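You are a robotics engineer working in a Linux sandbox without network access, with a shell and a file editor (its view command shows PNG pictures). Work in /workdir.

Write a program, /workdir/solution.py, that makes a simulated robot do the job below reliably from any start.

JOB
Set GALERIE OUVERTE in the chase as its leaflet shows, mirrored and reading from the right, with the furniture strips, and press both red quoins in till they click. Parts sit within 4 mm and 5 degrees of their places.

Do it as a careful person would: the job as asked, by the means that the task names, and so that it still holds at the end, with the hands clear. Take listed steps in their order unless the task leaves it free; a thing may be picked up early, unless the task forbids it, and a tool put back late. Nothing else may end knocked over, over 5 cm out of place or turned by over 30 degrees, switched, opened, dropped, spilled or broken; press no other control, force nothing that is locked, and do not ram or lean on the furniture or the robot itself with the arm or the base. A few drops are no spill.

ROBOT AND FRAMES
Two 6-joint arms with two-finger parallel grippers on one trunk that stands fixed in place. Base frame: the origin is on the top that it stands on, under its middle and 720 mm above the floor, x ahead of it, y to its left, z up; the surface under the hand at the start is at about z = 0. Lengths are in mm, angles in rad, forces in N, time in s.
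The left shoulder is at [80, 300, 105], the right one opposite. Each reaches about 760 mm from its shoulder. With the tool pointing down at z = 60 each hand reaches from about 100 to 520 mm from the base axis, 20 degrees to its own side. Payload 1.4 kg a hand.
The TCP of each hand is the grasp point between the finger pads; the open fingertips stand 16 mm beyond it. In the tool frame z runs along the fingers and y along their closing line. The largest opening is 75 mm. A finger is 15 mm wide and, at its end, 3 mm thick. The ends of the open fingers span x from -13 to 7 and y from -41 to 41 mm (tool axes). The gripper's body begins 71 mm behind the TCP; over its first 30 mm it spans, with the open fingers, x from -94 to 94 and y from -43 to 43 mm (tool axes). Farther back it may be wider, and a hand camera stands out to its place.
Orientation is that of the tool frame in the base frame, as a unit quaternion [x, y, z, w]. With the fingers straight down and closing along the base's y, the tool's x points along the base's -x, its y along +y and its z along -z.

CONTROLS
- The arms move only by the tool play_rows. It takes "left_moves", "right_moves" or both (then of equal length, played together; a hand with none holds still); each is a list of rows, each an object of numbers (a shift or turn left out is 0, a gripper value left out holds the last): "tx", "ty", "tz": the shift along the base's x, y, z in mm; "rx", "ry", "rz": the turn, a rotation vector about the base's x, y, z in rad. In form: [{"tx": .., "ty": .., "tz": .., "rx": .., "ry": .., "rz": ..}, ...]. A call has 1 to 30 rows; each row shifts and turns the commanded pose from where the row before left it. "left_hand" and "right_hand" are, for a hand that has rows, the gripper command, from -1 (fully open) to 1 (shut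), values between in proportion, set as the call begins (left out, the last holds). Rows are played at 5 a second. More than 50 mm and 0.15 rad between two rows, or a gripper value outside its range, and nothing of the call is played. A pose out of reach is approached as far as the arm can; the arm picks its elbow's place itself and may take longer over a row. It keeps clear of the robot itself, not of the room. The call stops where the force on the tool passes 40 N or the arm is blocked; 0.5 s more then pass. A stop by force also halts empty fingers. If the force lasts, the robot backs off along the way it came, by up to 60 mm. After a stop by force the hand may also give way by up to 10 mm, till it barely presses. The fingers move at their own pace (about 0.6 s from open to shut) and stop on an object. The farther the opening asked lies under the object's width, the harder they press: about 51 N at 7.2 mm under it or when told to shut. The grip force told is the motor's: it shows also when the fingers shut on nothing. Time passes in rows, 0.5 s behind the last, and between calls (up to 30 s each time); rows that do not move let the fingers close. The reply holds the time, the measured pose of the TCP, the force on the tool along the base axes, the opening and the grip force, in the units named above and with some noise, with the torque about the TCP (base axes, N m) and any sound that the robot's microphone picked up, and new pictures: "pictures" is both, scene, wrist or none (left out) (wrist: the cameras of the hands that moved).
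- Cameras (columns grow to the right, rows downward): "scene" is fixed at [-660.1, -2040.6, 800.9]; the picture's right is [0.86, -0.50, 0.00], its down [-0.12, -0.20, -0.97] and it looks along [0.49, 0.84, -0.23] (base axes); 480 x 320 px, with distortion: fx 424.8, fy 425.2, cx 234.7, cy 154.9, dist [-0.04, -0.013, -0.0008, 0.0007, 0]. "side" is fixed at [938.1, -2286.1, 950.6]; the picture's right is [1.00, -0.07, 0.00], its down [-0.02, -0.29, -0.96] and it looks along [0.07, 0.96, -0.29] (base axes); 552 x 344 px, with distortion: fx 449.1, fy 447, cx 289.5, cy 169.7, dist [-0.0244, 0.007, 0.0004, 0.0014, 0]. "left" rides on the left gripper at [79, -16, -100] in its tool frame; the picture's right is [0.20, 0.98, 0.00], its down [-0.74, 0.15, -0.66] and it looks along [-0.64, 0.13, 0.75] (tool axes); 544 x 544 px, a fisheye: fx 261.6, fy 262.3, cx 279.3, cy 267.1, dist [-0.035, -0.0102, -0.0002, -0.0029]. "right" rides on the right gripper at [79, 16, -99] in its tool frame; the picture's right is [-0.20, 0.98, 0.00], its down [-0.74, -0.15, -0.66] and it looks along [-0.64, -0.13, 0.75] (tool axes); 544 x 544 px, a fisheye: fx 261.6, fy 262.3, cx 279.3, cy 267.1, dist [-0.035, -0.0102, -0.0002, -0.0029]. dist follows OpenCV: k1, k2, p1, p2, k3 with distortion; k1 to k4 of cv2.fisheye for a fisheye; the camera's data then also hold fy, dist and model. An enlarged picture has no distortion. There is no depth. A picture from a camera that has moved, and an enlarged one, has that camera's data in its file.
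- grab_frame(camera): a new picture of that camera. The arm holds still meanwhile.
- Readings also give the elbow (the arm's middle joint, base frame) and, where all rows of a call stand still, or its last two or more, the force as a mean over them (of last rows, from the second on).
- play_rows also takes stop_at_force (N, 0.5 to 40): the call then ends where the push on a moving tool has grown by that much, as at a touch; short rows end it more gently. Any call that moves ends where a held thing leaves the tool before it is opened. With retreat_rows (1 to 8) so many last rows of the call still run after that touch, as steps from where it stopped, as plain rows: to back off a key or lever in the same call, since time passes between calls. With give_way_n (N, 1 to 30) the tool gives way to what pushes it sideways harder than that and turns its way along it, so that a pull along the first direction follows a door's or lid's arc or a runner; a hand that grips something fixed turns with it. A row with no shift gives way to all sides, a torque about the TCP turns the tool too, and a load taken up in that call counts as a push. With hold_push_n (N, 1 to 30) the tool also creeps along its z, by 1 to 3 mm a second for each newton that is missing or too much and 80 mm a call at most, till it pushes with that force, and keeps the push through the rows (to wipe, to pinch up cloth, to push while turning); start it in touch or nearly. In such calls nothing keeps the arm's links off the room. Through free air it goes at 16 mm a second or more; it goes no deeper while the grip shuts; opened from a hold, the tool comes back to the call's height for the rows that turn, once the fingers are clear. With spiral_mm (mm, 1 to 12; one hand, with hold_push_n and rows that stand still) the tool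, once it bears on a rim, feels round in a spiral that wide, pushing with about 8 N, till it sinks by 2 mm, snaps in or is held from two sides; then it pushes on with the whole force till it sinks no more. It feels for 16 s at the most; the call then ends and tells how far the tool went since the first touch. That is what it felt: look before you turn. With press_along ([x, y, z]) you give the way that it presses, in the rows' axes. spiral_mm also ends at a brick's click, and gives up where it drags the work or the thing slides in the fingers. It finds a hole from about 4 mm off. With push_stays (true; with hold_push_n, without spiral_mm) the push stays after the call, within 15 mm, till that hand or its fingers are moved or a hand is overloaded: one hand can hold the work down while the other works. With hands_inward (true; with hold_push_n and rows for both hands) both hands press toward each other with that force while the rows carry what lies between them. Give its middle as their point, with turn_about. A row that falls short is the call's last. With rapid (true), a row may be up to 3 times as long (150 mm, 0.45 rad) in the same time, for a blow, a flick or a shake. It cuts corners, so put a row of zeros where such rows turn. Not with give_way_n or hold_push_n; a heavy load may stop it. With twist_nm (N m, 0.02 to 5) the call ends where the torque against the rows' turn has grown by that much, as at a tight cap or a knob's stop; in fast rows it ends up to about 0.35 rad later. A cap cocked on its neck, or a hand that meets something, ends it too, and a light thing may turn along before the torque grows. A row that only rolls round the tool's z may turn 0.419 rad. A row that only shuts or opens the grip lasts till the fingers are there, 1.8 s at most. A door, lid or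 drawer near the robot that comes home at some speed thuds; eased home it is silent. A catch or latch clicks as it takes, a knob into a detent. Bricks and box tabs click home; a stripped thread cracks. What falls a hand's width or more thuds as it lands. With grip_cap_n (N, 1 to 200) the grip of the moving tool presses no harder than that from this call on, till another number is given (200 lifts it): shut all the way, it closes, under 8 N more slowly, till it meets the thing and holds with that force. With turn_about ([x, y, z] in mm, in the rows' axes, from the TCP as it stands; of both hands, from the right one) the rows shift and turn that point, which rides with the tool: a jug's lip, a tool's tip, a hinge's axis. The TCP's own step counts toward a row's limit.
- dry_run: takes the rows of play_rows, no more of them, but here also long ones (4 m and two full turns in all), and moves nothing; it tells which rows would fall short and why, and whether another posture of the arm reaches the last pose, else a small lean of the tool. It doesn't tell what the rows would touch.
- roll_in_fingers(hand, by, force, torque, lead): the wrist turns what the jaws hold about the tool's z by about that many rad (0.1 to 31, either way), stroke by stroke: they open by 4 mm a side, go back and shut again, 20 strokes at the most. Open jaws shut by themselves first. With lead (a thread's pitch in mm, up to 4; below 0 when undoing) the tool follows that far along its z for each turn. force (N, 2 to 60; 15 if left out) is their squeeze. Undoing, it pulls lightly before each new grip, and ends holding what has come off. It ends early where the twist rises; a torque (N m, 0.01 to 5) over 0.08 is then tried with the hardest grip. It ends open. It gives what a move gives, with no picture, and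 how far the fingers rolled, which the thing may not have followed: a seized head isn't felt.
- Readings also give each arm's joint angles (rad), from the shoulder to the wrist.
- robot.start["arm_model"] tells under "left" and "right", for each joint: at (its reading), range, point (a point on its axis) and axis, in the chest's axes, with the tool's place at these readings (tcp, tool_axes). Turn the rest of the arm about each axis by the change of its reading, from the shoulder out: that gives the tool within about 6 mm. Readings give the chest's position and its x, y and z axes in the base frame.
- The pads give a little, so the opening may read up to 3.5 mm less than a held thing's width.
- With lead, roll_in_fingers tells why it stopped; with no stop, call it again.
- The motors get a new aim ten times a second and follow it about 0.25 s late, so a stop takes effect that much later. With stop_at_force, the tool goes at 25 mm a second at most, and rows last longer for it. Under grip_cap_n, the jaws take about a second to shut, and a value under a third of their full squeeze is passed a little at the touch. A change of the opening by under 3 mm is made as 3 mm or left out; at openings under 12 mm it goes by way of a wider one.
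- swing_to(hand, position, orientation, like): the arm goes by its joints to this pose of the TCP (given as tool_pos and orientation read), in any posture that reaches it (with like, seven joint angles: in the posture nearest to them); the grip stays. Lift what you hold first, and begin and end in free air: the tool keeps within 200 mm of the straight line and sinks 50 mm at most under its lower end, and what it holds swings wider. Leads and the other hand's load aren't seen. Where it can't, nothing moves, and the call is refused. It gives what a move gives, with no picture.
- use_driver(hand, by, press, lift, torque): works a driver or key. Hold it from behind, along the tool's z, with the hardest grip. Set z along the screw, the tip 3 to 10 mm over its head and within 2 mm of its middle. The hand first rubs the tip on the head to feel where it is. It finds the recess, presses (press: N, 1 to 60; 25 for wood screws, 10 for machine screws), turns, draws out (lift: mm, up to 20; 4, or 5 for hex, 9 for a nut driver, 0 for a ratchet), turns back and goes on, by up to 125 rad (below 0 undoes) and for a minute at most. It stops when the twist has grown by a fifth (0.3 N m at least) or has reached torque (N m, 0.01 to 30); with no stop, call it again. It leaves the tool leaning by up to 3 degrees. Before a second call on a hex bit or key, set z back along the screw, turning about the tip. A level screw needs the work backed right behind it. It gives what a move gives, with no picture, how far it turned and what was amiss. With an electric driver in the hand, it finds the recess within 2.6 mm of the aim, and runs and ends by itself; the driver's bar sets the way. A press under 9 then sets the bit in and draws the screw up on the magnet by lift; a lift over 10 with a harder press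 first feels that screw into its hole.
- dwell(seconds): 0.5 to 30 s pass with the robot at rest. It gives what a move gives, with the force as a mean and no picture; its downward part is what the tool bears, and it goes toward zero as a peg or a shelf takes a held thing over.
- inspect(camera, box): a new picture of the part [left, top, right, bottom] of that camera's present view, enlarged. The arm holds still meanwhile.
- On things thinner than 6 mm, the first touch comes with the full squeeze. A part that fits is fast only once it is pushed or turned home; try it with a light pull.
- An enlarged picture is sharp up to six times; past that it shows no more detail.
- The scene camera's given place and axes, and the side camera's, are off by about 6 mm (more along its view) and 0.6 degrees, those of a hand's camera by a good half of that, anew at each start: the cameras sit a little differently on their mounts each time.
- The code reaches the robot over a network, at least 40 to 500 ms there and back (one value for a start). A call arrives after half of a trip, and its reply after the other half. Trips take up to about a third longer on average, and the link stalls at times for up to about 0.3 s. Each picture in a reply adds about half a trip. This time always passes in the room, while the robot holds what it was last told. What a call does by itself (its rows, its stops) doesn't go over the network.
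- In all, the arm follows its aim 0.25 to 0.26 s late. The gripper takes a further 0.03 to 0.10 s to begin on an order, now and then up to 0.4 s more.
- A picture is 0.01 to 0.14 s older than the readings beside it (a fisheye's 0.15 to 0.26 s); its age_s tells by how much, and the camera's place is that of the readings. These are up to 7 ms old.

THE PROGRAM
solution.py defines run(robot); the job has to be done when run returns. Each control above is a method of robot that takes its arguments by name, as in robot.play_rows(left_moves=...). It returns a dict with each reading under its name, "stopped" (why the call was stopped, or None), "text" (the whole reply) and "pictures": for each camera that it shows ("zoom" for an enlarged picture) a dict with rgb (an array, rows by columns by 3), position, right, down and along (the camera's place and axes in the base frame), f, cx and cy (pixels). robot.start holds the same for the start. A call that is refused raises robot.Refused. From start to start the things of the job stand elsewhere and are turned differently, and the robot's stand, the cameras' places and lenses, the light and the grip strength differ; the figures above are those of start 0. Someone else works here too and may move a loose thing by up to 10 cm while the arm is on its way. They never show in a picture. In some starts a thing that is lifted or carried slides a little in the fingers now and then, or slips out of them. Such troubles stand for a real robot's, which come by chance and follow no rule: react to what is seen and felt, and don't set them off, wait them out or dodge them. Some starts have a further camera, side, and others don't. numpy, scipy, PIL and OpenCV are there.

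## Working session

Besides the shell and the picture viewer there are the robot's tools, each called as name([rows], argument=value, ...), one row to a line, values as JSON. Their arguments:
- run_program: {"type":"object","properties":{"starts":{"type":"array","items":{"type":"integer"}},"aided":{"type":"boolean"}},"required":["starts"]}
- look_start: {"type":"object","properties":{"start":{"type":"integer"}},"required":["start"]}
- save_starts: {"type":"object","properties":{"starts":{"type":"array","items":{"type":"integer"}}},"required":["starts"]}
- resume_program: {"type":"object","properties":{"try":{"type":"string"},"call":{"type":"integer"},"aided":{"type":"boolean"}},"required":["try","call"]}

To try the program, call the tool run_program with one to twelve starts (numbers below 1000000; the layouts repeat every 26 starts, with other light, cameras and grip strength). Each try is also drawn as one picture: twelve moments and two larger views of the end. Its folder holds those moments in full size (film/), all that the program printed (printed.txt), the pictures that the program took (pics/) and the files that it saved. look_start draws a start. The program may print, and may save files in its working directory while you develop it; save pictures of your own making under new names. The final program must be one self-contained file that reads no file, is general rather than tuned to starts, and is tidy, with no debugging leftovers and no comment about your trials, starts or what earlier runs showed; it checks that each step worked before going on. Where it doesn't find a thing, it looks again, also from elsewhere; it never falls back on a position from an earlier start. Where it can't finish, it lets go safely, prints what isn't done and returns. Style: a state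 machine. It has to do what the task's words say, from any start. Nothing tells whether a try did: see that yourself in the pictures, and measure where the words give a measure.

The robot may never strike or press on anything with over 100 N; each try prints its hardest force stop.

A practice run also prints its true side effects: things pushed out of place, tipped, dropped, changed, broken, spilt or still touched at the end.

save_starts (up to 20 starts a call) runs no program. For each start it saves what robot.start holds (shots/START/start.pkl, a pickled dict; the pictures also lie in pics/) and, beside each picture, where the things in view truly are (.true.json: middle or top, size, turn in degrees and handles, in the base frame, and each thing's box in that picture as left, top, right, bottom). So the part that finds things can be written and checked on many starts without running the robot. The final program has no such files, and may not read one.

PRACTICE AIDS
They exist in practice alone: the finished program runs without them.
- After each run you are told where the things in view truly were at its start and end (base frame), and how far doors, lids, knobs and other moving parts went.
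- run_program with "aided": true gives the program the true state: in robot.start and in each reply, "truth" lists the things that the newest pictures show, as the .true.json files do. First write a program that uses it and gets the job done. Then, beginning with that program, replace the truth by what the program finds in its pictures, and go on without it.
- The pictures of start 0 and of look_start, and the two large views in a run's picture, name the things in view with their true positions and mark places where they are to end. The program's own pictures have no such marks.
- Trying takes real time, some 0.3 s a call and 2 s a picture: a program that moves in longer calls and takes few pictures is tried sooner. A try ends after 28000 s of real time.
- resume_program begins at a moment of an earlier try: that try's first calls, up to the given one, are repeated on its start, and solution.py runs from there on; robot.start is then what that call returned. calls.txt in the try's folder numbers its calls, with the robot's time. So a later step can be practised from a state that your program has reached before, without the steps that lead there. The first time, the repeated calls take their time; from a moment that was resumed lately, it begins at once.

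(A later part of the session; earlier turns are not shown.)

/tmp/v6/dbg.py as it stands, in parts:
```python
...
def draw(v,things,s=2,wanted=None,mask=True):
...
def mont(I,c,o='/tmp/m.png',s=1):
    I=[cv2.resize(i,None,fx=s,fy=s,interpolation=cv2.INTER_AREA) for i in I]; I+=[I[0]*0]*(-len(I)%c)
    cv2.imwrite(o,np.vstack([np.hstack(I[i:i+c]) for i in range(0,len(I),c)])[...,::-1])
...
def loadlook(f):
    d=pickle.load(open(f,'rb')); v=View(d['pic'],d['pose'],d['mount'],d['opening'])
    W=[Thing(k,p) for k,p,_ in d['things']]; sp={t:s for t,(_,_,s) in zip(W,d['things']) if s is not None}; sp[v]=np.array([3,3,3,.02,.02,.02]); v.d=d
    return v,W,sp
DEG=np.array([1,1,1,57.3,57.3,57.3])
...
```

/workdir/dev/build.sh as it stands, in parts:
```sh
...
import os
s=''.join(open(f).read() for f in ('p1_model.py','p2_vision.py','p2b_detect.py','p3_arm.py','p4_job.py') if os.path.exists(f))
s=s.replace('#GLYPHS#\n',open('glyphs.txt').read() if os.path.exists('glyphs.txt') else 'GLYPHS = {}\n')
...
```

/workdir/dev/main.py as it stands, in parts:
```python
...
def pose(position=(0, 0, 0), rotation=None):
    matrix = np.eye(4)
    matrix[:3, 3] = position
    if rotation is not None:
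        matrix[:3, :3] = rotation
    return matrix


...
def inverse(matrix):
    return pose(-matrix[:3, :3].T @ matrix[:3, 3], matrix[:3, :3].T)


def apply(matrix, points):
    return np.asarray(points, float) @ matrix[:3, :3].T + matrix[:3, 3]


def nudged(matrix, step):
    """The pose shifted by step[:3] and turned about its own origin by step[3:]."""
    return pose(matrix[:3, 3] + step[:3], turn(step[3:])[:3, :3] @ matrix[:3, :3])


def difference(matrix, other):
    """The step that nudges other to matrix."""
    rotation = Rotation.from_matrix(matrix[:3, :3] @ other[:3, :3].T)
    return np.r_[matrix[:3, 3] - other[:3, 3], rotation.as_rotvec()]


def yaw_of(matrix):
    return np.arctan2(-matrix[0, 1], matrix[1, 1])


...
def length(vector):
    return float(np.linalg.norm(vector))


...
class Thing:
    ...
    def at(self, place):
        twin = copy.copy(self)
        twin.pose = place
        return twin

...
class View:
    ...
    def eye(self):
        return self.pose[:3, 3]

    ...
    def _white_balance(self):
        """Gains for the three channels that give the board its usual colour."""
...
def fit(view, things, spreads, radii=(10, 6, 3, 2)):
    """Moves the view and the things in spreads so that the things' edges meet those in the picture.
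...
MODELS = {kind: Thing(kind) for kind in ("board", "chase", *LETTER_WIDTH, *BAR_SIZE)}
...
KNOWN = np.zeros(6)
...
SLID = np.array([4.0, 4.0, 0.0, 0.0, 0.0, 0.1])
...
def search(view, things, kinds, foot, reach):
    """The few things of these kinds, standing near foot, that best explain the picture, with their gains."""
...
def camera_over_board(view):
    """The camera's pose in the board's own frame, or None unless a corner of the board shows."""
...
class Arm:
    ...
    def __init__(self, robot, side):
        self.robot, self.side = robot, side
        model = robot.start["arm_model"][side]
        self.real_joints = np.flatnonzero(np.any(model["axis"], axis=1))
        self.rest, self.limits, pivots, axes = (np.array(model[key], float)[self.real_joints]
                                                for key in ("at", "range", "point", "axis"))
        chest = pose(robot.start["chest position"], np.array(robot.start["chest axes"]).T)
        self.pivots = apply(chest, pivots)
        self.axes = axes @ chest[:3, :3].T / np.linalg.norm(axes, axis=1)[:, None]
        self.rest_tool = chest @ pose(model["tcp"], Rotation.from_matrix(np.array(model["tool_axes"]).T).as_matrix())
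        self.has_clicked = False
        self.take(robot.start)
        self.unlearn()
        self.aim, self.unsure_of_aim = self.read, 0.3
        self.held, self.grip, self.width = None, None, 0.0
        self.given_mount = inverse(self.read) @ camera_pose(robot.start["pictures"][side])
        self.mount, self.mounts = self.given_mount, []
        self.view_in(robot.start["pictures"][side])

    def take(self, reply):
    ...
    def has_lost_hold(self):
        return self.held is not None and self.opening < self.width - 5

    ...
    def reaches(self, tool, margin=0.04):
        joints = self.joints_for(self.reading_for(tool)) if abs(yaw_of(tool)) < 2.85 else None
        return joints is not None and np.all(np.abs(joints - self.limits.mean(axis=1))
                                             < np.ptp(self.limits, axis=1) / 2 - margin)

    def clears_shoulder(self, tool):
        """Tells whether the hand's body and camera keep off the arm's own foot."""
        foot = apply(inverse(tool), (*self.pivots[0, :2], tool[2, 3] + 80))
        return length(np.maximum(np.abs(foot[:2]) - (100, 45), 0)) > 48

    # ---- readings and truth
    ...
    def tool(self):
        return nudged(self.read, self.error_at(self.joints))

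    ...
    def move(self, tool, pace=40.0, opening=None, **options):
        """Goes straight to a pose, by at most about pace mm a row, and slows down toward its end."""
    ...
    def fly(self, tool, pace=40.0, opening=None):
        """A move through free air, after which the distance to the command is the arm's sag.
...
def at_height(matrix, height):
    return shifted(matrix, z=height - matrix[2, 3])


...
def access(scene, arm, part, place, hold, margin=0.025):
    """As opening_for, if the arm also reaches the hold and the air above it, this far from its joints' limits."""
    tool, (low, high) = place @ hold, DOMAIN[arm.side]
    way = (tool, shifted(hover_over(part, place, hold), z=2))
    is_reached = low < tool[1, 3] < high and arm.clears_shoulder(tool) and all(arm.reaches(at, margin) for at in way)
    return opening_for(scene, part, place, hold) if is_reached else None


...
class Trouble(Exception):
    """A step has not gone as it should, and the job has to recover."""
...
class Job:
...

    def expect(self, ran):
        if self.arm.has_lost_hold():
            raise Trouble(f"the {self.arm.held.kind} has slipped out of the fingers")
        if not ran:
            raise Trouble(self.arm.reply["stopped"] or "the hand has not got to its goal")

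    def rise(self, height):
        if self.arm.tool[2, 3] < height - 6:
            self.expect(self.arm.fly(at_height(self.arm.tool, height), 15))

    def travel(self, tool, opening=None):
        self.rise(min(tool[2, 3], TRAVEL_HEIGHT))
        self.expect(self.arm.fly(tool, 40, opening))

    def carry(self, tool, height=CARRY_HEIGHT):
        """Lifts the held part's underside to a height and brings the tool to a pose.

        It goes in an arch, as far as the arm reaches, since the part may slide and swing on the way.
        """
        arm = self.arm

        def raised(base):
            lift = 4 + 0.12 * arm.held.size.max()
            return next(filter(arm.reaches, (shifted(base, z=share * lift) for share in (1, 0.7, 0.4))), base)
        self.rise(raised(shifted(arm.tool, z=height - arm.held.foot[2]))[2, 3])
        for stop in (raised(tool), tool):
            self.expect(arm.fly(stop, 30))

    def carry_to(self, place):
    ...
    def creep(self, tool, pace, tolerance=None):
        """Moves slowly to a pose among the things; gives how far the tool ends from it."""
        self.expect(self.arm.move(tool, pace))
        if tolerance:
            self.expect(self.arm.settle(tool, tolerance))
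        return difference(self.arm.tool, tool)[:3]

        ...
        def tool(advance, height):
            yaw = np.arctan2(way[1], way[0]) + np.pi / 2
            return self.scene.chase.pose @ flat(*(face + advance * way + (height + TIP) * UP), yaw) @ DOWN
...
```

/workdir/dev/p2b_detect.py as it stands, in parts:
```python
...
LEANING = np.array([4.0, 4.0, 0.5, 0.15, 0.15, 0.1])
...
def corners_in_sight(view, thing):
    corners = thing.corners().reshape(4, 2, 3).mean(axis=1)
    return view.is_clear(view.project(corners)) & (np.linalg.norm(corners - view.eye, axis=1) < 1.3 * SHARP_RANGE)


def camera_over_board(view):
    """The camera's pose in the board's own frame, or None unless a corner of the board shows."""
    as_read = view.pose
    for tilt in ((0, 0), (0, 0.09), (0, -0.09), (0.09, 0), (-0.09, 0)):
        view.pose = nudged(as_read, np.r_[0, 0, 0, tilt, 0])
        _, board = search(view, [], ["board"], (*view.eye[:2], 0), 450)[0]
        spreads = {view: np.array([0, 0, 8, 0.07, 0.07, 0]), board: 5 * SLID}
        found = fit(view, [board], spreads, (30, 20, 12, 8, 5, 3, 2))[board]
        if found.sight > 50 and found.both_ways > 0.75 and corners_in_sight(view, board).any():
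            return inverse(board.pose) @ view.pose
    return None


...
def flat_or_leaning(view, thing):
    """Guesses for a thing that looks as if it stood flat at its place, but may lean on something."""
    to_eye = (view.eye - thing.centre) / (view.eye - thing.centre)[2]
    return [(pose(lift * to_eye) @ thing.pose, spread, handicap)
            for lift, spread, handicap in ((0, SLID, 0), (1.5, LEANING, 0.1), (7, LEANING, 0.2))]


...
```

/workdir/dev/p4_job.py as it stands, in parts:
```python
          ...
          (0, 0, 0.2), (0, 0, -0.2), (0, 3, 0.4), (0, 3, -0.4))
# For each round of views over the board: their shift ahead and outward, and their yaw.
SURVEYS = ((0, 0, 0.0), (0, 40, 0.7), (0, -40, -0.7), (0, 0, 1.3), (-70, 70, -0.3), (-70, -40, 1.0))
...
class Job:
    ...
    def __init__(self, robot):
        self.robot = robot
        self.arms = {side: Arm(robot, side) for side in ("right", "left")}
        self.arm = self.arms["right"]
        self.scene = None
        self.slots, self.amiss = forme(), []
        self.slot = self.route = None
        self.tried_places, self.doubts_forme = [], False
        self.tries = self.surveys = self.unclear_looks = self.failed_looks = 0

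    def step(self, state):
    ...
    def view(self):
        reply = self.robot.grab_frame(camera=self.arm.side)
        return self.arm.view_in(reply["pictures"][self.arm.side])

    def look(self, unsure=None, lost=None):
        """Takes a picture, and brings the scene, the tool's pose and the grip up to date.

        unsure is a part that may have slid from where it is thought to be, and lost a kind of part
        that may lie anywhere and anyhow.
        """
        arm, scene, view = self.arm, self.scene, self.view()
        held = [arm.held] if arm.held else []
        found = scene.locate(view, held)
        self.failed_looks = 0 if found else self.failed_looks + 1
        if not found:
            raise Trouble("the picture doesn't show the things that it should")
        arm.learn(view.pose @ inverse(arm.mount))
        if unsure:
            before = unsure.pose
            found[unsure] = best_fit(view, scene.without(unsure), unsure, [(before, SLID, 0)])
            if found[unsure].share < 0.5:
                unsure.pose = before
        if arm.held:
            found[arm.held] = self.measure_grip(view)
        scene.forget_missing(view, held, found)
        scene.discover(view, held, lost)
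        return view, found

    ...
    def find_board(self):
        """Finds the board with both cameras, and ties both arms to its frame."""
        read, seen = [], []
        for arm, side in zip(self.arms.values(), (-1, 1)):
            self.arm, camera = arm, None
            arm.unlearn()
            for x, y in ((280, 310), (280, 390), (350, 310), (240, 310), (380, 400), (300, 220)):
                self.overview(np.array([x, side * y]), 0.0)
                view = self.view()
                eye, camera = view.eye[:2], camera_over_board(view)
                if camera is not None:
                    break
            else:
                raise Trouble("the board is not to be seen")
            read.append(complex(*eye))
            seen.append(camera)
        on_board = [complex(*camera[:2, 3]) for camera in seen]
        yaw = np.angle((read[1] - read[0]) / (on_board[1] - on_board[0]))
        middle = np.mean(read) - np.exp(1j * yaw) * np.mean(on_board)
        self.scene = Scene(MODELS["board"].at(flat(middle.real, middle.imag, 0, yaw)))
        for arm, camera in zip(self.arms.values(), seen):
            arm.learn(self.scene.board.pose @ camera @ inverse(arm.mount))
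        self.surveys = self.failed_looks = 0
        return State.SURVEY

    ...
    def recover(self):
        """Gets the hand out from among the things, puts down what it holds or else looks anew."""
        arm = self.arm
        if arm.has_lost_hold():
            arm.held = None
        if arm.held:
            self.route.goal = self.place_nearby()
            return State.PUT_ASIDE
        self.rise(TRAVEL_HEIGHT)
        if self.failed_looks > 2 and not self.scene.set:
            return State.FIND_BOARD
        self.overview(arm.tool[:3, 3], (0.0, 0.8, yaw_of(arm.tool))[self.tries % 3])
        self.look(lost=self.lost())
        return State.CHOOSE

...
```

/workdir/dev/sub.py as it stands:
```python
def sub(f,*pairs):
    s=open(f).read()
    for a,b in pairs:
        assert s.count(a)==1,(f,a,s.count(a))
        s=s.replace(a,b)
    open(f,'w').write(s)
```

```bash
cd /workdir/dev; ls ../runs/033_start52022/l00*.pkl ../runs/033_start52022/l01*.pkl; python3 - <<'EOF'
from dbg import *
R='/workdir/runs/033_start52022/'
I=[]
for n in (2,4):
    v,W,sp=loadlook(R+'l%03d.pkl'%n)
    read=v.pose
    cam=camera_over_board(v)
    board=MODELS['board'].at(v.pose@inverse(cam))
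    print(n,'mount',v.d['mount'][:3,3],'cam step',difference(v.pose,read)*DEG,'board',board.pose[:3,3],np.degrees(yaw_of(board.pose)),fit(v,[board],{v:KNOWN,board:KNOWN},(2,))[board], 'wb',v._white_balance(), (v.rgb.reshape(-1,3).sum(0)/v.picture['rgb'].reshape(-1,3).sum(0)))
    I.append(draw(v,[board]))
mont(I,2,s=.8)
EOF
```

```text
../runs/033_start52022/l002.pkl
../runs/033_start52022/l004.pkl
../runs/033_start52022/l007.pkl
../runs/033_start52022/l009.pkl
../runs/033_start52022/l011.pkl
../runs/033_start52022/l013.pkl
../runs/033_start52022/l016.pkl
../runs/033_start52022/l018.pkl
2 mount [ 83.32  16.73 -98.83] cam step [ 0.   -0.    1.47  3.18  2.67  0.  ] board [357.94 -62.34   0.  ] -1.6432774202274292 Found(sight=np.float64(107.29836596539776), share=np.float64(0.8363529594511061), both_ways=np.float64(0.756666025976541)) wb [1. 1. 1.] [1.15 1.15 1.15]
4 mount [  84.27  -19.48 -103.06] cam step [ 0.    0.   -1.07  0.09 -0.94  0.  ] board [348.5 -74.3   0. ] 0.093600264393536 Found(sight=np.float64(96.24440822848912), share=np.float64(1.0), both_ways=np.float64(1.0)) wb [0.99 0.99 0.99] [1.14 1.16 1.21]
```

View /tmp/m.png

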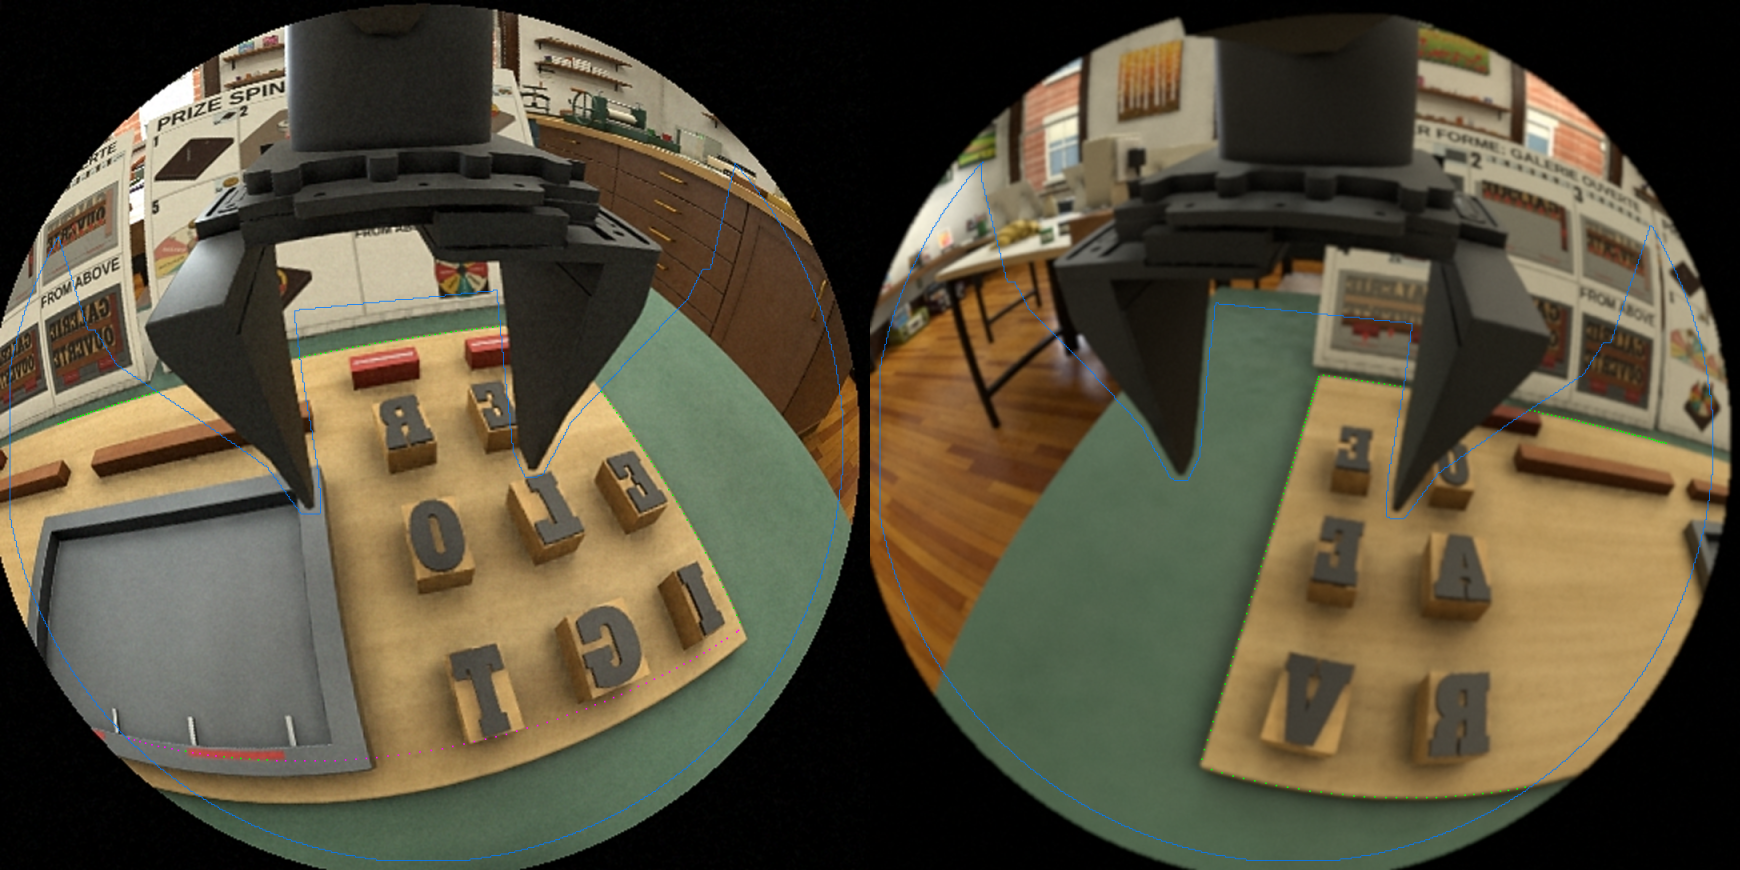

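```bash
cd /workdir/dev; cat > t_board.py <<'EOF'
from dbg import *
import glob,os,re
out=[]
for R in sorted(glob.glob('/workdir/runs/0[23]*_start*')):
    if not os.path.exists(R+'/log.txt') or not os.path.exists(R+'/l002.pkl'): continue
    for f in sorted(glob.glob(R+'/l00?.pkl')):
        v,W,sp=loadlook(f)
        if W: break
        as_read=v.pose; row=[]
        for tilt in ((0, 0), (0, 0.09), (0, -0.09), (0.09, 0), (-0.09, 0)):
            v.pose = nudged(as_read, np.r_[0, 0, 0, tilt, 0])
            _, board = search(v, [], ["board"], (*v.eye[:2], 0), 450)[0]
            spreads = {v: np.array([0, 0, 8, 0.07, 0.07, 0]), board: 5 * SLID}
            found = fit(v, [board], spreads, (30, 20, 12, 8, 5, 3, 2))[board]
            row.append((found,inverse(board.pose)@v.pose))
            if found.both_ways>.95 and found.sight>50 and len(row)==1: break
        if len(row)>1:
            best=max(row,key=lambda r:r[0].both_ways)[1]
            print(R[-14:],f[-7:-4],' '.join('%d/%.2f/%.2f(%.0f)'%(*r[0],length(difference(r[1],best)[:3])) for r in row),flush=True)
        else: out.append(row[0][0])
print(len(out),np.min(out,axis=0))
EOF
time python3 t_board.py
```

```text
uns/022_start3 004 153/0.43/0.22(80) 109/1.00/1.00(0) 100/0.05/0.03(82) 109/1.00/1.00(2) 170/0.11/0.02(111)
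uns/022_start8 002 108/0.80/0.69(14) 102/0.98/0.98(0) 184/0.42/0.28(41) 106/0.38/0.19(85) 102/0.98/0.98(0)
uns/022_start9 002 107/0.96/0.94(0) 106/0.97/0.95(0) 120/0.74/0.64(22) 112/0.93/0.89(10) 107/0.65/0.46(29)
uns/022_start9 004 94/0.96/0.93(0) 94/0.96/0.92(3) 107/0.51/0.14(28) 93/0.79/0.56(20) 98/0.87/0.73(4)
ns/024_start10 002 116/0.73/0.62(22) 103/0.98/0.98(0) 167/0.53/0.41(44) 103/0.39/0.19(78) 103/0.98/0.98(0)
ns/024_start13 002 104/0.90/0.85(1) 104/0.90/0.85(0) 167/0.46/0.34(39) 114/0.64/0.50(27) 105/0.87/0.80(1)
ns/025_start10 002 116/0.68/0.55(22) 103/0.95/0.92(0) 173/0.15/0.14(81) 107/0.34/0.18(78) 105/0.85/0.76(8)
ns/025_start13 002 105/0.93/0.89(0) 105/0.91/0.87(0) 116/0.64/0.50(27) 115/0.68/0.55(26) 105/0.91/0.87(0)
ns/026_start10 002 116/0.73/0.62(21) 103/0.97/0.95(0) 166/0.51/0.39(44) 107/0.41/0.23(77) 103/0.97/0.95(0)
ns/026_start13 002 104/0.90/0.85(1) 104/0.90/0.85(0) 167/0.46/0.34(39) 114/0.64/0.50(27) 105/0.87/0.80(1)
ns/027_start13 002 106/0.89/0.85(1) 105/0.90/0.85(0) 115/0.65/0.52(27) 115/0.66/0.52(27) 105/0.90/0.85(0)
/031_start3102 002 119/0.71/0.60(23) 105/0.97/0.95(0) 234/0.30/0.22(98) 110/0.41/0.21(83) 105/0.98/0.97(0)
/031_start3103 004 94/0.95/0.90(4) 94/0.95/0.90(0) 125/0.59/0.35(34) 93/0.79/0.55(19) 93/0.95/0.90(8)
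/031_start3104 002 115/0.72/0.60(22) 101/0.99/0.99(0) 156/0.31/0.09(38) 113/0.70/0.57(30) 101/0.99/0.99(0)
/031_start3104 004 96/0.97/0.94(1) 114/0.69/0.48(24) 96/0.97/0.94(4) 95/0.72/0.41(34) 96/0.97/0.94(0)
/031_start3111 004 96/0.82/0.65(29) 90/1.00/1.00(0) 109/0.04/0.03(90) 89/1.00/1.00(5) 147/0.16/0.07(94)
032_start41003 002 121/0.71/0.60(21) 107/1.00/1.00(0) 160/0.31/0.09(37) 119/0.72/0.60(28) 107/1.00/1.00(0)
032_start41004 002 106/0.96/0.94(0) 106/0.95/0.92(0) 229/0.31/0.23(95) 115/0.71/0.59(26) 106/0.95/0.92(0)
032_start41005 004 155/0.44/0.23(80) 110/1.00/1.00(0) 75/0.24/0.07(96) 110/1.00/1.00(2) 172/0.12/0.03(119)
032_start41010 002 116/0.70/0.59(23) 104/0.97/0.95(0) 178/0.50/0.40(44) 109/0.37/0.16(85) 104/0.96/0.94(0)
032_start41011 004 95/0.96/0.93(2) 95/0.97/0.93(0) 143/0.45/0.20(39) 94/0.80/0.57(21) 94/0.96/0.93(5)
033_start52017 004 93/0.80/0.61(29) 88/1.00/1.00(0) 89/0.03/0.00(78) 87/1.00/1.00(5) 144/0.11/0.03(97)
033_start52022 002 107/0.84/0.76(40) 156/1.00/1.00(0) 184/0.30/0.12(80) 128/0.61/0.48(78) 156/1.00/1.00(0)
130 [87.87  0.97  0.95]
real	1m6.326s
user	1m4.682s
sys	0m1.450s
```

```bash
cd /workdir/dev; python3 - <<'EOF'
from sub import sub
sub('p2b_detect.py',
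('''    as_read = view.pose
    for tilt in ((0, 0), (0, 0.09), (0, -0.09), (0.09, 0), (-0.09, 0)):
''','''    as_read, outcomes = view.pose, [(0.8, None)]
    for tilt in ((0, 0), (0, 0.09), (0, -0.09), (0.09, 0), (-0.09, 0)):
'''),
('''        if found.sight > 50 and found.both_ways > 0.75 and corners_in_sight(view, board).any():
            return inverse(board.pose) @ view.pose
    return None
''','''        if found.sight > 50 and corners_in_sight(view, board).any():
            outcomes.append((found.both_ways, inverse(board.pose) @ view.pose))
    return max(outcomes, key=lambda outcome: outcome[0])[1]
'''),
('''    return [(pose(lift * to_eye) @ thing.pose, spread, handicap)
            for lift, spread, handicap in ((0, SLID, 0), (1.5, LEANING, 0.1), (7, LEANING, 0.2))]
''','''    leaning = [(pose(lift * to_eye) @ thing.pose, LEANING, handicap) for lift, handicap in ((1.5, 0.1), (7, 0.2))]
    return [(thing.pose, SLID, 0)] + leaning * (thing.kind != "chase")
'''))
sub('p4_job.py',
('''        self.tries = self.surveys = self.unclear_looks = self.failed_looks = 0
''','''        self.tries = self.surveys = self.unclear_looks = 0
'''),
('''        self.failed_looks = 0 if found else self.failed_looks + 1
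''',''),
('''            for x, y in ((280, 310), (280, 390), (350, 310), (240, 310), (380, 400), (300, 220)):
''','''            for x, y in np.roll(BOARD_VIEWS, -self.board_searches, axis=0):
'''),
('''        self.surveys = self.failed_looks = 0
''','''        self.surveys, self.board_searches = 0, self.board_searches + 1
'''),
('''        if self.failed_looks > 2 and not self.scene.set:
''','''        if not self.scene.set and self.tries > 4 * self.board_searches:
'''),
('''# For each round of views''','''BOARD_VIEWS = ((280, 310), (280, 390), (350, 310), (240, 310), (380, 400), (300, 220))     # ahead and outward
# For each round of views'''),
('''self.tries = self.surveys = self.unclear_looks = 0''','''self.tries = self.board_searches = self.surveys = self.unclear_looks = 0'''))
EOF
./build.sh; sed -n '/== SET c59/,/== SET c6[4-9]/p' ../runs/033_start52012/log.txt | cut -c1-170 | head -70; grep -n -B1 -A3 "^60[1-4] " ../runs/033_start52012/calls.txt | cut -c1-260 | head
```

```text
600-600 1152.4 s play_rows
601:601 1153.8 s play_rows
602:602 1155.6 s play_rows
603:603 1157.9 s play_rows
604:604 1160.7 s play_rows
605-605 1161.3 s grab_frame
606-606 1168.6 s play_rows
607-607 1169.0 s grab_frame
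```

```bash
cd /workdir/dev; show(){ awk -v a=$2 -v b=$3 '/^== /{c=substr($3,2)+0} c>=a&&c<=b' ../runs/$1/log.txt | cut -c1-${4:-165}; }; show 033_start52012 596 690
```

```text
== CHECK c596 t1143 ('long strip', 16)
  look c597 n 1452 0.85 innov [ 0.  -0.1  0.4  0.1  0.2 -0.1] 1.8s low: ['I 38 0.48', 'E 55 0.49']
     unsure long strip [117.36   0.88   0.77] [ 0.5  0.7 -0.   0.  -0.  -0.1]
   off slot [ 0.1  0.  -0.   0.  -0.   0. ]
== CHOOSE c597 t1143 
   route right quoin [ 444. -325.] toolyaw -2 open 72 lean -0.00 tilt 0.0>0.0 chase 0.0s
== PICK c597 t1143 ('quoin', 17)
    travel c598(1) r err [ 1.9 -1.   1.9 -0.4 -0.3  0.5] aim-rd [-1.7  0.9 -1.7] F [5.5 0.1 0.3] w 72.0
  look c599 n 388 0.98 innov [ 0.2 -1.  -0.4  0.   0.1  0.1] 0.2s low: []
     unsure quoin [121.04   1.     1.  ] [-1.  -0.1 -0.  -0.  -0.   0.1]
    creep  c601(2) r err [-0.9 -0.4 -1.1  0.   0.3  0.2] aim-rd [-0.4  2.4 -3.5] F [-0.5 -0.2  0.9] w 72.0
== SET c602 t1156 ('quoin', 17)
   !! call 603 play_rows STOPPED stopped in row 6 (right hand): the held thing left the tool; the commanded pose is now the measured one []
    carry  c603(1) r err [ 229.1 -121.8    5.7    0.1    0.5   -0.4] aim-rd [0. 0. 0.] F [ 0.1  0.4 -0.2] w 0.0
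SET: the quoin has slipped out of the fingers
== RECOVER c603 t1158 ('quoin', 17)
    travel c604(1) r err [-1.6 -0.9 -1.8 -0.4  0.6 -0.7] aim-rd [0. 0. 0.] F [ 2.7 -0.2  1.3] w 75.0
  look c605 n 629 0.81 innov [ 1.1 -2.1 -0.8 -0.   0.7 -0.2] 4.5s low: ['R 30 0.48']
     NEW quoin [ 422. -325.   25.] 177 up [-1.  -0.  -0.2]
== CHOOSE c605 t1161 
== INSPECT c605 t1161 ('quoin', 17)
    travel c606(1) r err [ 1.4 -1.   2.  -0.3 -0.1  0.8] aim-rd [-0.7  0.5 -1. ] F [1.7 0.2 1.4] w 75.0
  look c607 n 1840 0.83 innov [ 0.  -0.7 -0.  -0.  -0.1  0.2] 0.7s low: ['quoin 56 0.29', 'A 64 0.60']
== CHOOSE c607 t1169 
   route right quoin [ 431. -326.] toolyaw -3 open 72 lean 0.00 tilt 1.8>1.6 ('aside', array([ 333., -297.]), -90) 0.1s
== PICK c607 t1169 ('quoin', 17)
    travel c608(1) r err [ 1.7  4.   1.2  0.1 -1.   0.2] aim-rd [-1.2 -2.7 -0.7] F [-3.   0.9 -1.2] w 72.0
  look c609 n 392 0.89 innov [ 0.7  0.3 -0.4  0.   0.  -0. ] 0.3s low: []
     unsure quoin [60.52  0.65  0.59] [-2.   2.9 -0.  -0.   0.   0.9]
    creep  c611(2) r err [-0.7  0.7 -0.8  0.  -0.1 -0. ] aim-rd [ 0.7 -1.6 -2.1] F [-0.9  0.4  0.9] w 72.0
== PUT_ASIDE c612 t1179 ('quoin', 17)
   !! call 614 play_rows STOPPED stopped in row 7 (right hand): the held thing left the tool; the commanded pose is now the measured one []
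    carry  c614(2) r err [ 36.   -6.6  11.    5.2  -1.2 -39.8] aim-rd [0. 0. 0.] F [ 0.9 -0.6 -0.2] w 0.0
PUT_ASIDE: the quoin has slipped out of the fingers
== RECOVER c614 t1184 ('quoin', 17)
    travel c615(1) r err [ 1.   0.3 -1.4 -0.3  0.  -0. ] aim-rd [0. 0. 0.] F [1.3 0.6 1.2] w 74.6
  look c616 n 1226 0.85 innov [ 0.6 -0.4 -0.3  0.   0.3  0.1] 4.7s low: ['T 33 0.59']
     NEW quoin [ 374. -319.   21.] 59 up [-1.  0.  0.]
== CHOOSE c616 t1185 
   route right quoin [ 369. -326.] toolyaw -121 open 72 lean 0.00 tilt 1.6>1.6 ('aside', array([ 299., -387.]), 45) 0.6s
== PICK c616 t1185 ('quoin', 17)
    travel c617(1) r err [-1.5 -0.3 -1.4 -0.5  0.6  0.5] aim-rd [0.8 0.2 0.6] F [ 6.7 -2.   0.2] w 71.6
  look c618 n 1099 0.81 innov [-0.2 -2.2 -0.2 -0.1 -0.1 -0. ] 0.4s low: []
     unsure quoin [103.1    0.65   0.61] [-0.5  0.2 -0.  -0.  -0.   0.2]
    creep  c620(2) r err [ 0.5 -0.1 -0.   0.3  0.  -0. ] aim-rd [-0.5  2.  -2.8] F [0.1 0.  0.2] w 71.6
== PUT_ASIDE c621 t1203 ('quoin', 17)
    carry  c624(3) r err [-0.3  0.6  3.2 -0.1 -0.1 -0.2] aim-rd [ 0.2 -0.5 -2.6] F [0.7 0.7 0.6] w 49.2
  look c625 n 646 0.88 innov [-0.2  0.8 -0.3  0.2 -0.   0.2] 0.5s low: []
     held quoin [69.25  0.9   0.76] [ 1.2 -0.7 -2.1 -0.1 -6.8 -0. ]
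    creep  c631(6) r err [ 0.1  0.2  2.   0.4 -0.   0.2] aim-rd [-0.1 -0.2 -9. ] F [-3.  -0.5  5.8] w 49.2
== RECOVER c633 t1222 ('quoin', 17)
    travel c635(1) r err [-0.4 -0.7  2.   0.1  0.4 -0.3] aim-rd [ 0.4  0.6 -1.8] F [ 1.2 -0.6  1.1] w 75.0
  look c636 n 677 0.91 innov [ 0.2 -0.8 -0.7 -0.   0.  -0.2] 5.4s low: []
     NEW quoin [ 306. -381.   21.] -135 up [-1.  0. -0.]
== CHOOSE c636 t1229 
   route right quoin [ 312. -375.] toolyaw -135 open 72 lean 0.55 tilt 1.6>0.3 ('aside', array([ 280., -328.]), -45) 0.1s
== PICK c636 t1229 ('quoin', 17)
    travel c637(1) r err [ 0.5  1.5  1.5 -0.2  0.2  0.1] aim-rd [-0.4 -1.2 -1.3] F [ 0.6 -0.6  0.1] w 72.0
  look c638 n 996 0.86 innov [-0.  -0.3 -0.   0.  -0.2  0.2] 0.5s low: ['U 49 0.53']
     unsure quoin [86.22  0.73  0.67] [ 0.3  0.2 -0.  -0.   0.   0.3]
    creep  c640(2) r err [-0.3  0.3 -0.6  0.3  0.2 -0.1] aim-rd [-0.6 -0.4 -2.8] F [ 1.1 -1.7  2. ] w 72.0
== PUT_ASIDE c641 t1246 ('quoin', 17)
    carry  c644(3) r err [-2.4  1.   1.5  0.3  0.6  0.2] aim-rd [ 2.1 -0.9 -1.3] F [ 0.9 -0.3  0.3] w 49.0
  look c645 n 500 0.90 innov [-0.5  0.1 -0.4  0.1 -0.1  0. ] 0.6s low: ['quoin 43 0.58']
     held quoin [43.    0.58  0.58] [-0.  -0.  -0.  -0.  -0.   0.1]
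    creep  c647(2) r err [-1.1  0.7  0.1  0.1  0.1  0.3] aim-rd [ 1.1 -2.2 -3. ] F [-0.4  1.2  1.5] w 49.0
== CHOOSE c649 t1262 
   route right quoin [ 281. -329.] toolyaw -45 open 72 lean -0.00 tilt 0.0>0.0 chase 0.0s
== PICK c649 t1262 ('quoin', 17)
    travel c650(1) r err [ 0.2  0.5  2.7 -0.3 -0.6 -0.2] aim-rd [-0.2 -0.4 -2.3] F [-1.7  0.8 -1.4] w 72.0
  look c651 n 707 0.95 innov [ 0.2 -0.5 -0.4  0.  -0.1  0.1] 0.4s low: []
     unsure quoin [121.05   1.     1.  ] [-2.3  2.   0.  -0.  -0.   0.2]
    creep  c653(2) r err [-0.6  0.8 -0.4 -0.2  0.1 -0. ] aim-rd [ 0.6 -0.  -3.3] F [-6.2 -0.8  0.3] w 72.0
== SET c654 t1271 ('quoin', 17)
    carry  c657(3) r err [ 0.2  0.4  2.6  0.2 -0.1  0.1] aim-rd [-0.2 -0.4 -2.3] F [-0.1 -0.7 -0.3] w 49.1
  look c658 n 1529 0.87 innov [-0.4 -0.5 -0.3 -0.  -0.1  0. ] 2.1s low: ['E 64 0.60']
     held quoin [87.75  0.74  0.62] [-0.3 -0.1 -0.2  0.   0.1 -0.1]
    creep  c659(1) r err [-0.1  1.2  0.6 -0.2 -0.1 -0.1] aim-rd [ 0.  -1.2 -0.6] F [-1.8 -0.4 -1.2] w 49.1
    creep  c661(2) r err [ 0.4 -0.3 -0.4 -0.2  0.  -0.1] aim-rd [-0.4  0.3 -2.6] F [ 0.5  0.  -0.5] w 49.1
    creep  c662(1) r err [-3.8 -0.9  0.8 -0.5  0.7 -0.1] aim-rd [ 3.8  1.  -0.9] F [-3.1 -0.2 -1.2] w 49.1
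    creep  c663(1) r err [-1.1  0.9  2.1  0.2  0.2  0. ] aim-rd [ 1.1 -0.9 -2.1] F [ 1.   0.1 -0.5] w 49.1
  look c664 n 1358 0.86 innov [ 0.3 -0.3  0.   0.1  0.1  0. ] 0.7s low: ['E 51 0.44']
     held quoin [66.   0.8  0.8] [-0.  -0.1 -0.  -0.  -0.  -0. ]
== CHECK c671 t1300 ('quoin', 17)
  look c672 n 1583 0.88 innov [ 0.3  0.4  0.1  0.1 -0.2  0. ] 0.6s low: ['E 43 0.46']
     unsure quoin [88.5   0.98  0.9 ] [-1.1  0.4  0.  -0.  -0.   0. ]
   off slot [-2.1  0.2  2.2  0.  -0.   0.1]
== CHOOSE c672 t1300 
   route right quoin [ 440. -416.] toolyaw -2 open 72 lean -0.00 tilt 0.0>0.0 chase 0.0s
== PICK c672 t1300 ('quoin', 18)
    travel c673(1) r err [ 3.   0.6  4.   0.1 -1.  -0.3] aim-rd [-2.6 -0.6 -3.4] F [ 9.2 -1.2  1.5] w 72.0
  look c674 n 209 1.00 innov [-0.1  1.2 -0.1  0.   0.1  0. ] 0.2s low: []
     unsure quoin [120.98   1.     1.  ] [-0.   0.7 -0.  -0.  -0.  -0.1]
    creep  c676(2) r err [-0.2  0.  -0.7  0.3  0.3 -0.1] aim-rd [ 0.2 -1.1 -4. ] F [-0.7 -0.2  0.3] w 72.0
== SET c677 t1310 ('quoin', 18)
    carry  c680(3) r err [-0.9 -1.   1.7  0.2  0.1  0.2] aim-rd [ 0.8  0.8 -1.5] F [-0.6 -0.8  0.1] w 49.1
  look c681 n 1330 0.87 innov [-0.1  0.1  0.2 -0.  -0.1  0.1] 0.7s low: []
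     held quoin [89.25  0.76  0.75] [-0.6 -0.1 -0.3  0.1  0.1 -0.2]
    creep  c682(1) r err [ 0.3  0.2  0.2 -0.1 -0.4 -0. ] aim-rd [-0.4 -0.2 -0.2] F [-1.3 -1.2 -1.8] w 49.1
    creep  c684(2) r err [ 0.3 -0.1 -0.  -0.  -0.1 -0.3] aim-rd [-0.3  0.1 -1.9] F [0.4 0.2 0.7] w 49.1
    creep  c685(1) r err [-3.2 -1.3  0.3 -0.1  0.3 -0.2] aim-rd [ 3.2  1.4 -0.3] F [-1.4  2.4 -0.5] w 49.1
    creep  c686(1) r err [-1.  -1.1  2.   0.1  0.6  0.1] aim-rd [ 1.1  1.2 -2.1] F [1.1 0.9 1.3] w 49.1
  look c687 n 1193 0.84 innov [-0.2 -0.1 -0.2 -0.   0.2  0. ] 0.7s low: ['R 30 0.54']
     held quoin [68.    0.69  0.54] [-0.1 -0.1 -0.1 -0.   0.1  0. ]
```

```bash
cd /workdir/dev; show(){ awk -v a=$2 -v b=$3 '/^== /{c=substr($3,2)+0} c>=a&&c<=b' ../runs/$1/log.txt | cut -c1-${4:-165}; }; show 033_start52022 262 279 260 | grep -v "look c\|unsure"; show 033_start52022 814 819 260; show 033_start52022 912 932 230 | grep -v "look c"
```

```text
== CHOOSE c262 t660 
== INSPECT c262 t660 ('G', 1)
    travel c263(1) r err [-1.4 -1.8  2.2 -0.7  0.1 -0. ] aim-rd [ 0.6  0.8 -1.1] F [-3.  -2.3 -2.2] w 74.9
== CHOOSE c264 t672 
   route right G [ 220. -365.] toolyaw 103 open 64 lean -0.00 tilt 0.0>0.0 chase 0.0s
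== PICK c264 t672 ('G', 1)
    travel c265(1) r err [ 0.4 -0.   1.6  0.1  0.1 -0.1] aim-rd [-0.5 -0.2 -1. ] F [1.4 0.7 1.6] w 64.0
   !! call 267 play_rows STOPPED None ["right hand out of reach, approached as far as the arm can: row 2 (row 2: the arm would meet the robot's body; short by 9.0 mm and 0.017 rad)"]
    creep  c267(1) r err [-0.8 -2.8 29.5 -0.5  3.1 -0.2] aim-rd [0. 0. 0.] F [ 0.8 -1.2  3.2] w 64.0
PICK: the hand has not got to its goal
== RECOVER c267 t679 ('G', 1)
    travel c269(1) r err [-1.1 -0.7 -0.8  0.2 -0.2 -0.6] aim-rd [0.5 0.2 0.4] F [ 0.3  2.2 -3.5] w 74.9
     NEW G [ 221. -366.   23.] 14 up [-0. -0.  1.]
== CHOOSE c270 t682 
   route right G [ 221. -366.] toolyaw 104 open 64 lean 0.00 tilt 0.0>0.0 chase 0.0s
== PICK c270 t682 ('G', 1)
   !! call 271 play_rows STOPPED None ["right hand out of reach, approached as far as the arm can: row 2 (row 2: the arm would meet the robot's body; short by 8.0 mm and 0.017 rad)"]
    travel c272(2) r err [-0.7 -0.9 -0.1 -0.4  0.2 -0.2] aim-rd [0. 0. 0.] F [1.1 0.2 1.5] w 64.0
   !! call 274 play_rows STOPPED None ["right hand out of reach, approached as far as the arm can: row 1 (row 1: the arm would meet the robot's body; short by 10.0 mm and 0.0 rad)"]
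    creep  c274(1) r err [-1.8 -3.  33.7 -0.3  0.5 -0.5] aim-rd [0. 0. 0.] F [3.1 2.8 4.4] w 64.0
PICK: the hand has not got to its goal
== RECOVER c274 t698 ('G', 1)
    travel c275(1) r err [ 0.7  1.  -2.5 -0.1 -0.2  0. ] aim-rd [0. 0. 0.] F [-0.7 -0.2 -1.2] w 74.9
     NEW G [ 221. -367.   23.] 14 up [ 0. -0.  1.]
== CHOOSE c276 t702 
   route right G [ 221. -367.] toolyaw -76 open 64 lean -0.00 tilt 0.0>0.0 ('aside', array([ 227., -366.]), 0) 0.1s
== PICK c276 t702 ('G', 1)
    travel c277(1) r err [-2.2 -1.   1.5 -0.2  0.5  0.4] aim-rd [ 0.9  0.3 -0.7] F [ 2.5 -0.1  1.4] w 64.0
    creep  c280(2) r err [-0.7  0.4  0.   0.5  0.2 -0.1] aim-rd [ 0.7  0.3 -1.6] F [1.1 0.2 0.7] w 64.0
== CHOOSE c814 t1540 
   route left long strip [421.  69.] toolyaw 90 open 39 lean 0.00 tilt 0.0>0.0 ('aside', array([350.,  10.]), -90) 0.4s
== PICK c814 t1540 ('long strip', 16)
    travel c815(1) r err [ 0.3 -0.1 -0.4 -0.4 -0.3  0.3] aim-rd [-0.3 -0.1  0.3] F [-0.3  0.6 -1. ] w 0.0
    travel c816(1) l err [ 1.4 -0.3  3.5 -0.3 -0.6  0.1] aim-rd [-1.1  0.  -2.6] F [-1.4  1.2 -0.4] w 38.6
  look c817 n 459 0.65 innov [ 3.2 14.1 -6.7 -3.1  2.3  0.1] 0.5s low: ['chase 125 0.44']
     unsure long strip [208.71   0.74   0.62] [-0.6 -2.6  0.  -0.  -0.  -0.8]
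   !! call 818 play_rows STOPPED None ['left hand out of reach, approached as far as the arm can: row 3 (row 3: joint 6 at its end (1 is at the shoulder); short by 8.0 mm and 0.017 rad)']
    creep  c818(1) l err [ 1.7  6.1 13.7 -1.8  0.8 -0. ] aim-rd [0. 0. 0.] F [-6.5  3.4  0.4] w 38.6
PICK: the hand has not got to its goal
== RECOVER c818 t1550 ('long strip', 16)
    travel c820(1) l err [-0.3  0.6  2.9  0.7 -0.6 -0. ] aim-rd [ 0.2 -0.3 -1.4] F [-2.5  0.8 -1.3] w 74.5
  look c821 n 182 0.74 innov [ 7.6 15.6 -3.8 -1.3  2.8 -1.3] 2.7s low: ['chase 50 0.51']
== SET c912 t1724 ('quoin', 17)
    carry  c915(3) r err [-0.2 -0.3  1.6 -0.1  0.4 -0.2] aim-rd [ 0.1  0.2 -1.2] F [-1.7 -0.6 -0.3] w 49.5
     held quoin [72.    0.67  0.66] [-1.3  0.  -1.1 -0.   0.2  0. ]
    creep  c917(1) r err [ 0.2 -0.5  0.4 -0.4 -0.4 -0.1] aim-rd [-0.3  0.4 -0.5] F [-1.2 -0.4 -1. ] w 49.5
    creep  c919(2) r err [-0.4 -0.7 -0.7 -0.2  0.3  0.3] aim-rd [-0.5  0.6 -0.7] F [2.5 0.5 1.1] w 49.5
    creep  c920(1) r err [-2.2 -1.   0.3 -0.2  0.2  0.2] aim-rd [ 2.2  0.8 -0.2] F [-1.8 -1.5 -0.5] w 49.5
    creep  c926(6) r err [-3.6 -1.2  4.7 -0.3 -0.1  0.1] aim-rd [  3.4   0.7 -11.7] F [ 1.7  0.6 10.5] w 49.5
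SET: the quoin doesn't go in
== RECOVER c926 t1742 ('quoin', 17)
== PUT_ASIDE c926 t1742 ('quoin', 17)
    carry  c929(3) r err [-0.3  0.1  3.  -0.1 -0.1 -0. ] aim-rd [ 0.1 -0.4 -2.5] F [-0.5  1.1  0.4] w 49.5
     held quoin [90.    0.79  0.78] [ 1.9 -0.3 -3.2 -0.  -1.3 -0.2]
   !! call 931 play_rows STOPPED None ["right hand out of reach, approached as far as the arm can: row 1 (row 1: the arm would meet the robot's body; short by 9.0 mm and 0.0 rad)"]
    creep  c931(1) r err [ 1.9  1.4 38.8 -0.9 -1.8  0.3] aim-rd [0. 0. 0.] F [0.3 1.1 0.8] w 49.5
PUT_ASIDE: the hand has not got to its goal
== RECOVER c931 t1751 ('quoin', 17)
== PUT_ASIDE c931 t1751 ('quoin', 17)
    carry  c934(3) r err [-1.2 -0.3  2.8 -0.3  0.3  0.2] aim-rd [ 0.7 -0.  -1.7] F [-4.2 -1.  -2.5] w 49.5
     held quoin [90.    0.82  0.81] [ 0. -0. -0.  0. -0. -0.]
    creep  c937(2) r err [ 0.6 -0.4 -0.3  0.  -0.  -0.1] aim-rd [-0.6  0.4 -1.6] F [-0.3  0.   0.7] w 49.5
```

```bash
cd /workdir/dev; grep -h "out of reach" ../runs/0{28,31,32,33}_*/log.txt | sed -E 's/.*STOPPED None//; s/row [0-9]+//g; s/short by.*//' | sort | uniq -c; python3 - <<'EOF'
from sub import sub
sub('p3_arm.py',
('''        self.has_clicked = False
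        self.take(robot.start)
''','''        self.has_clicked, self.unreached = False, []
        self.take(robot.start)
'''),
('''    def clears_shoulder(self, tool):
        """Tells whether the hand's body and camera keep off the arm's own foot."""
        foot = apply(inverse(tool), (*self.pivots[0, :2], tool[2, 3] + 80))
        return length(np.maximum(np.abs(foot[:2]) - (100, 45), 0)) > 48
''','''    def is_hindered(self, tool):
        """Tells whether the hand would meet the arm's own foot, or has fallen short of a like pose before."""
        foot = apply(inverse(tool), (*self.pivots[0, :2], tool[2, 3] + 80))
        return (length(np.maximum(np.abs(foot[:2]) - (100, 45), 0)) < 48
                or any(length(difference(tool, other) * (1, 1, 0.5, 60, 60, 60)) < 12 for other in self.unreached))
'''))
sub('p4_job.py',
('''    is_reached = low < tool[1, 3] < high and arm.clears_shoulder(tool) and all(arm.reaches(at, margin) for at in way)
''','''    is_reached = low < tool[1, 3] < high and all(not arm.is_hindered(at) and arm.reaches(at, margin) for at in way)
'''),
('''    def expect(self, ran):
        if self.arm.has_lost_hold():
            raise Trouble(f"the {self.arm.held.kind} has slipped out of the fingers")
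        if not ran:
            raise Trouble(self.arm.reply["stopped"] or "the hand has not got to its goal")
''','''    def expect(self, ran, tool=None):
        """Makes sure that a move has run to its end with the hold kept, and notes a pose that it fell short of."""
        arm = self.arm
        if arm.has_lost_hold():
            raise Trouble(f"the {arm.held.kind} has slipped out of the fingers")
        if not ran:
            if tool is not None and "out of reach" in arm.reply["text"]:
                arm.unreached.append(tool)
            raise Trouble(arm.reply["stopped"] or "the hand has not got to its goal")
'''),
('self.expect(self.arm.fly(tool, 40, opening))','self.expect(self.arm.fly(tool, 40, opening), tool)'),
('self.expect(self.arm.move(tool, pace))','self.expect(self.arm.move(tool, pace), tool)'))
EOF
./build.sh; grep -n "clears_shoulder" main.py; awk 'length>120' main.py; python3 t_plan.py 1 3 8 | cut -c1-300
```

```text
     31  ["right hand out of reach, approached as far as the arm can:  (: the arm would meet the robot's body; 
      2  ['left hand out of reach, approached as far as the arm can:  (: joint 6 at its end (1 is at the shoulder); 
      7  ['right hand out of reach, approached as far as the arm can:  (: joint 4 at its end (1 is at the shoulder); 
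      3 FINISH: a pose was out of reach
     23 PUT_ASIDE: a pose was out of reach
1 [296.0, -156.0, 20.0] INSPECT 2.6s [l 301,39,135] short G [l 301,39,-45] A L E R [r 259,-385,0] I E long  O [l 301,39,-45] U [l 251,38,-45] V [l 301,39,-45] E [l 251,38,-45] R T [l 301,39,-45] E [l 377,16,45] long  quoin quoin
3 [278.0, -143.0, 20.0] INSPECT 2.6s [l 262,77,135] short G [l 287,52,-45] A L E R I E long  O [l 287,52,-45] U [l 237,52,-45] V [l 287,52,-45] E [l 237,52,-45] R T [l 287,52,-45] E [l 362,27,45] long  quoin quoin
8 [297.0, -139.0, 20.0] INSPECT 3.0s [l 274,56,135] short G [l 274,56,-45] A L E R I E long  O [l 274,56,-45] U [l 249,55,-45] V [l 274,56,-45] E [l 249,55,-45] R T [l 274,56,-45] E [l 375,34,45] long  quoin quoin
```

```bash
cd /workdir/dev; python3 - <<'EOF'
from sub import sub
sub('p4_job.py',
('''    def rise(self, height):
        if self.arm.tool[2, 3] < height - 6:
            self.expect(self.arm.fly(at_height(self.arm.tool, height), 15))
''','''    def head_for(self, tool, pace):
        """Goes as near to a pose as the arm can."""
        self.expect(self.arm.fly(tool, pace) or not self.arm.reply["stopped"])

    def rise(self, height):
        if self.arm.tool[2, 3] < height - 6:
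            self.head_for(at_height(self.arm.tool, height), 15)
'''),
('''        for stop in (raised(tool), tool):
            self.expect(arm.fly(stop, 30))
''','''        self.head_for(raised(tool), 30)
        self.expect(arm.fly(tool, 30), tool)
'''))
EOF
./build.sh; cp main.py main_v10.py
```

```text
(no output)
```

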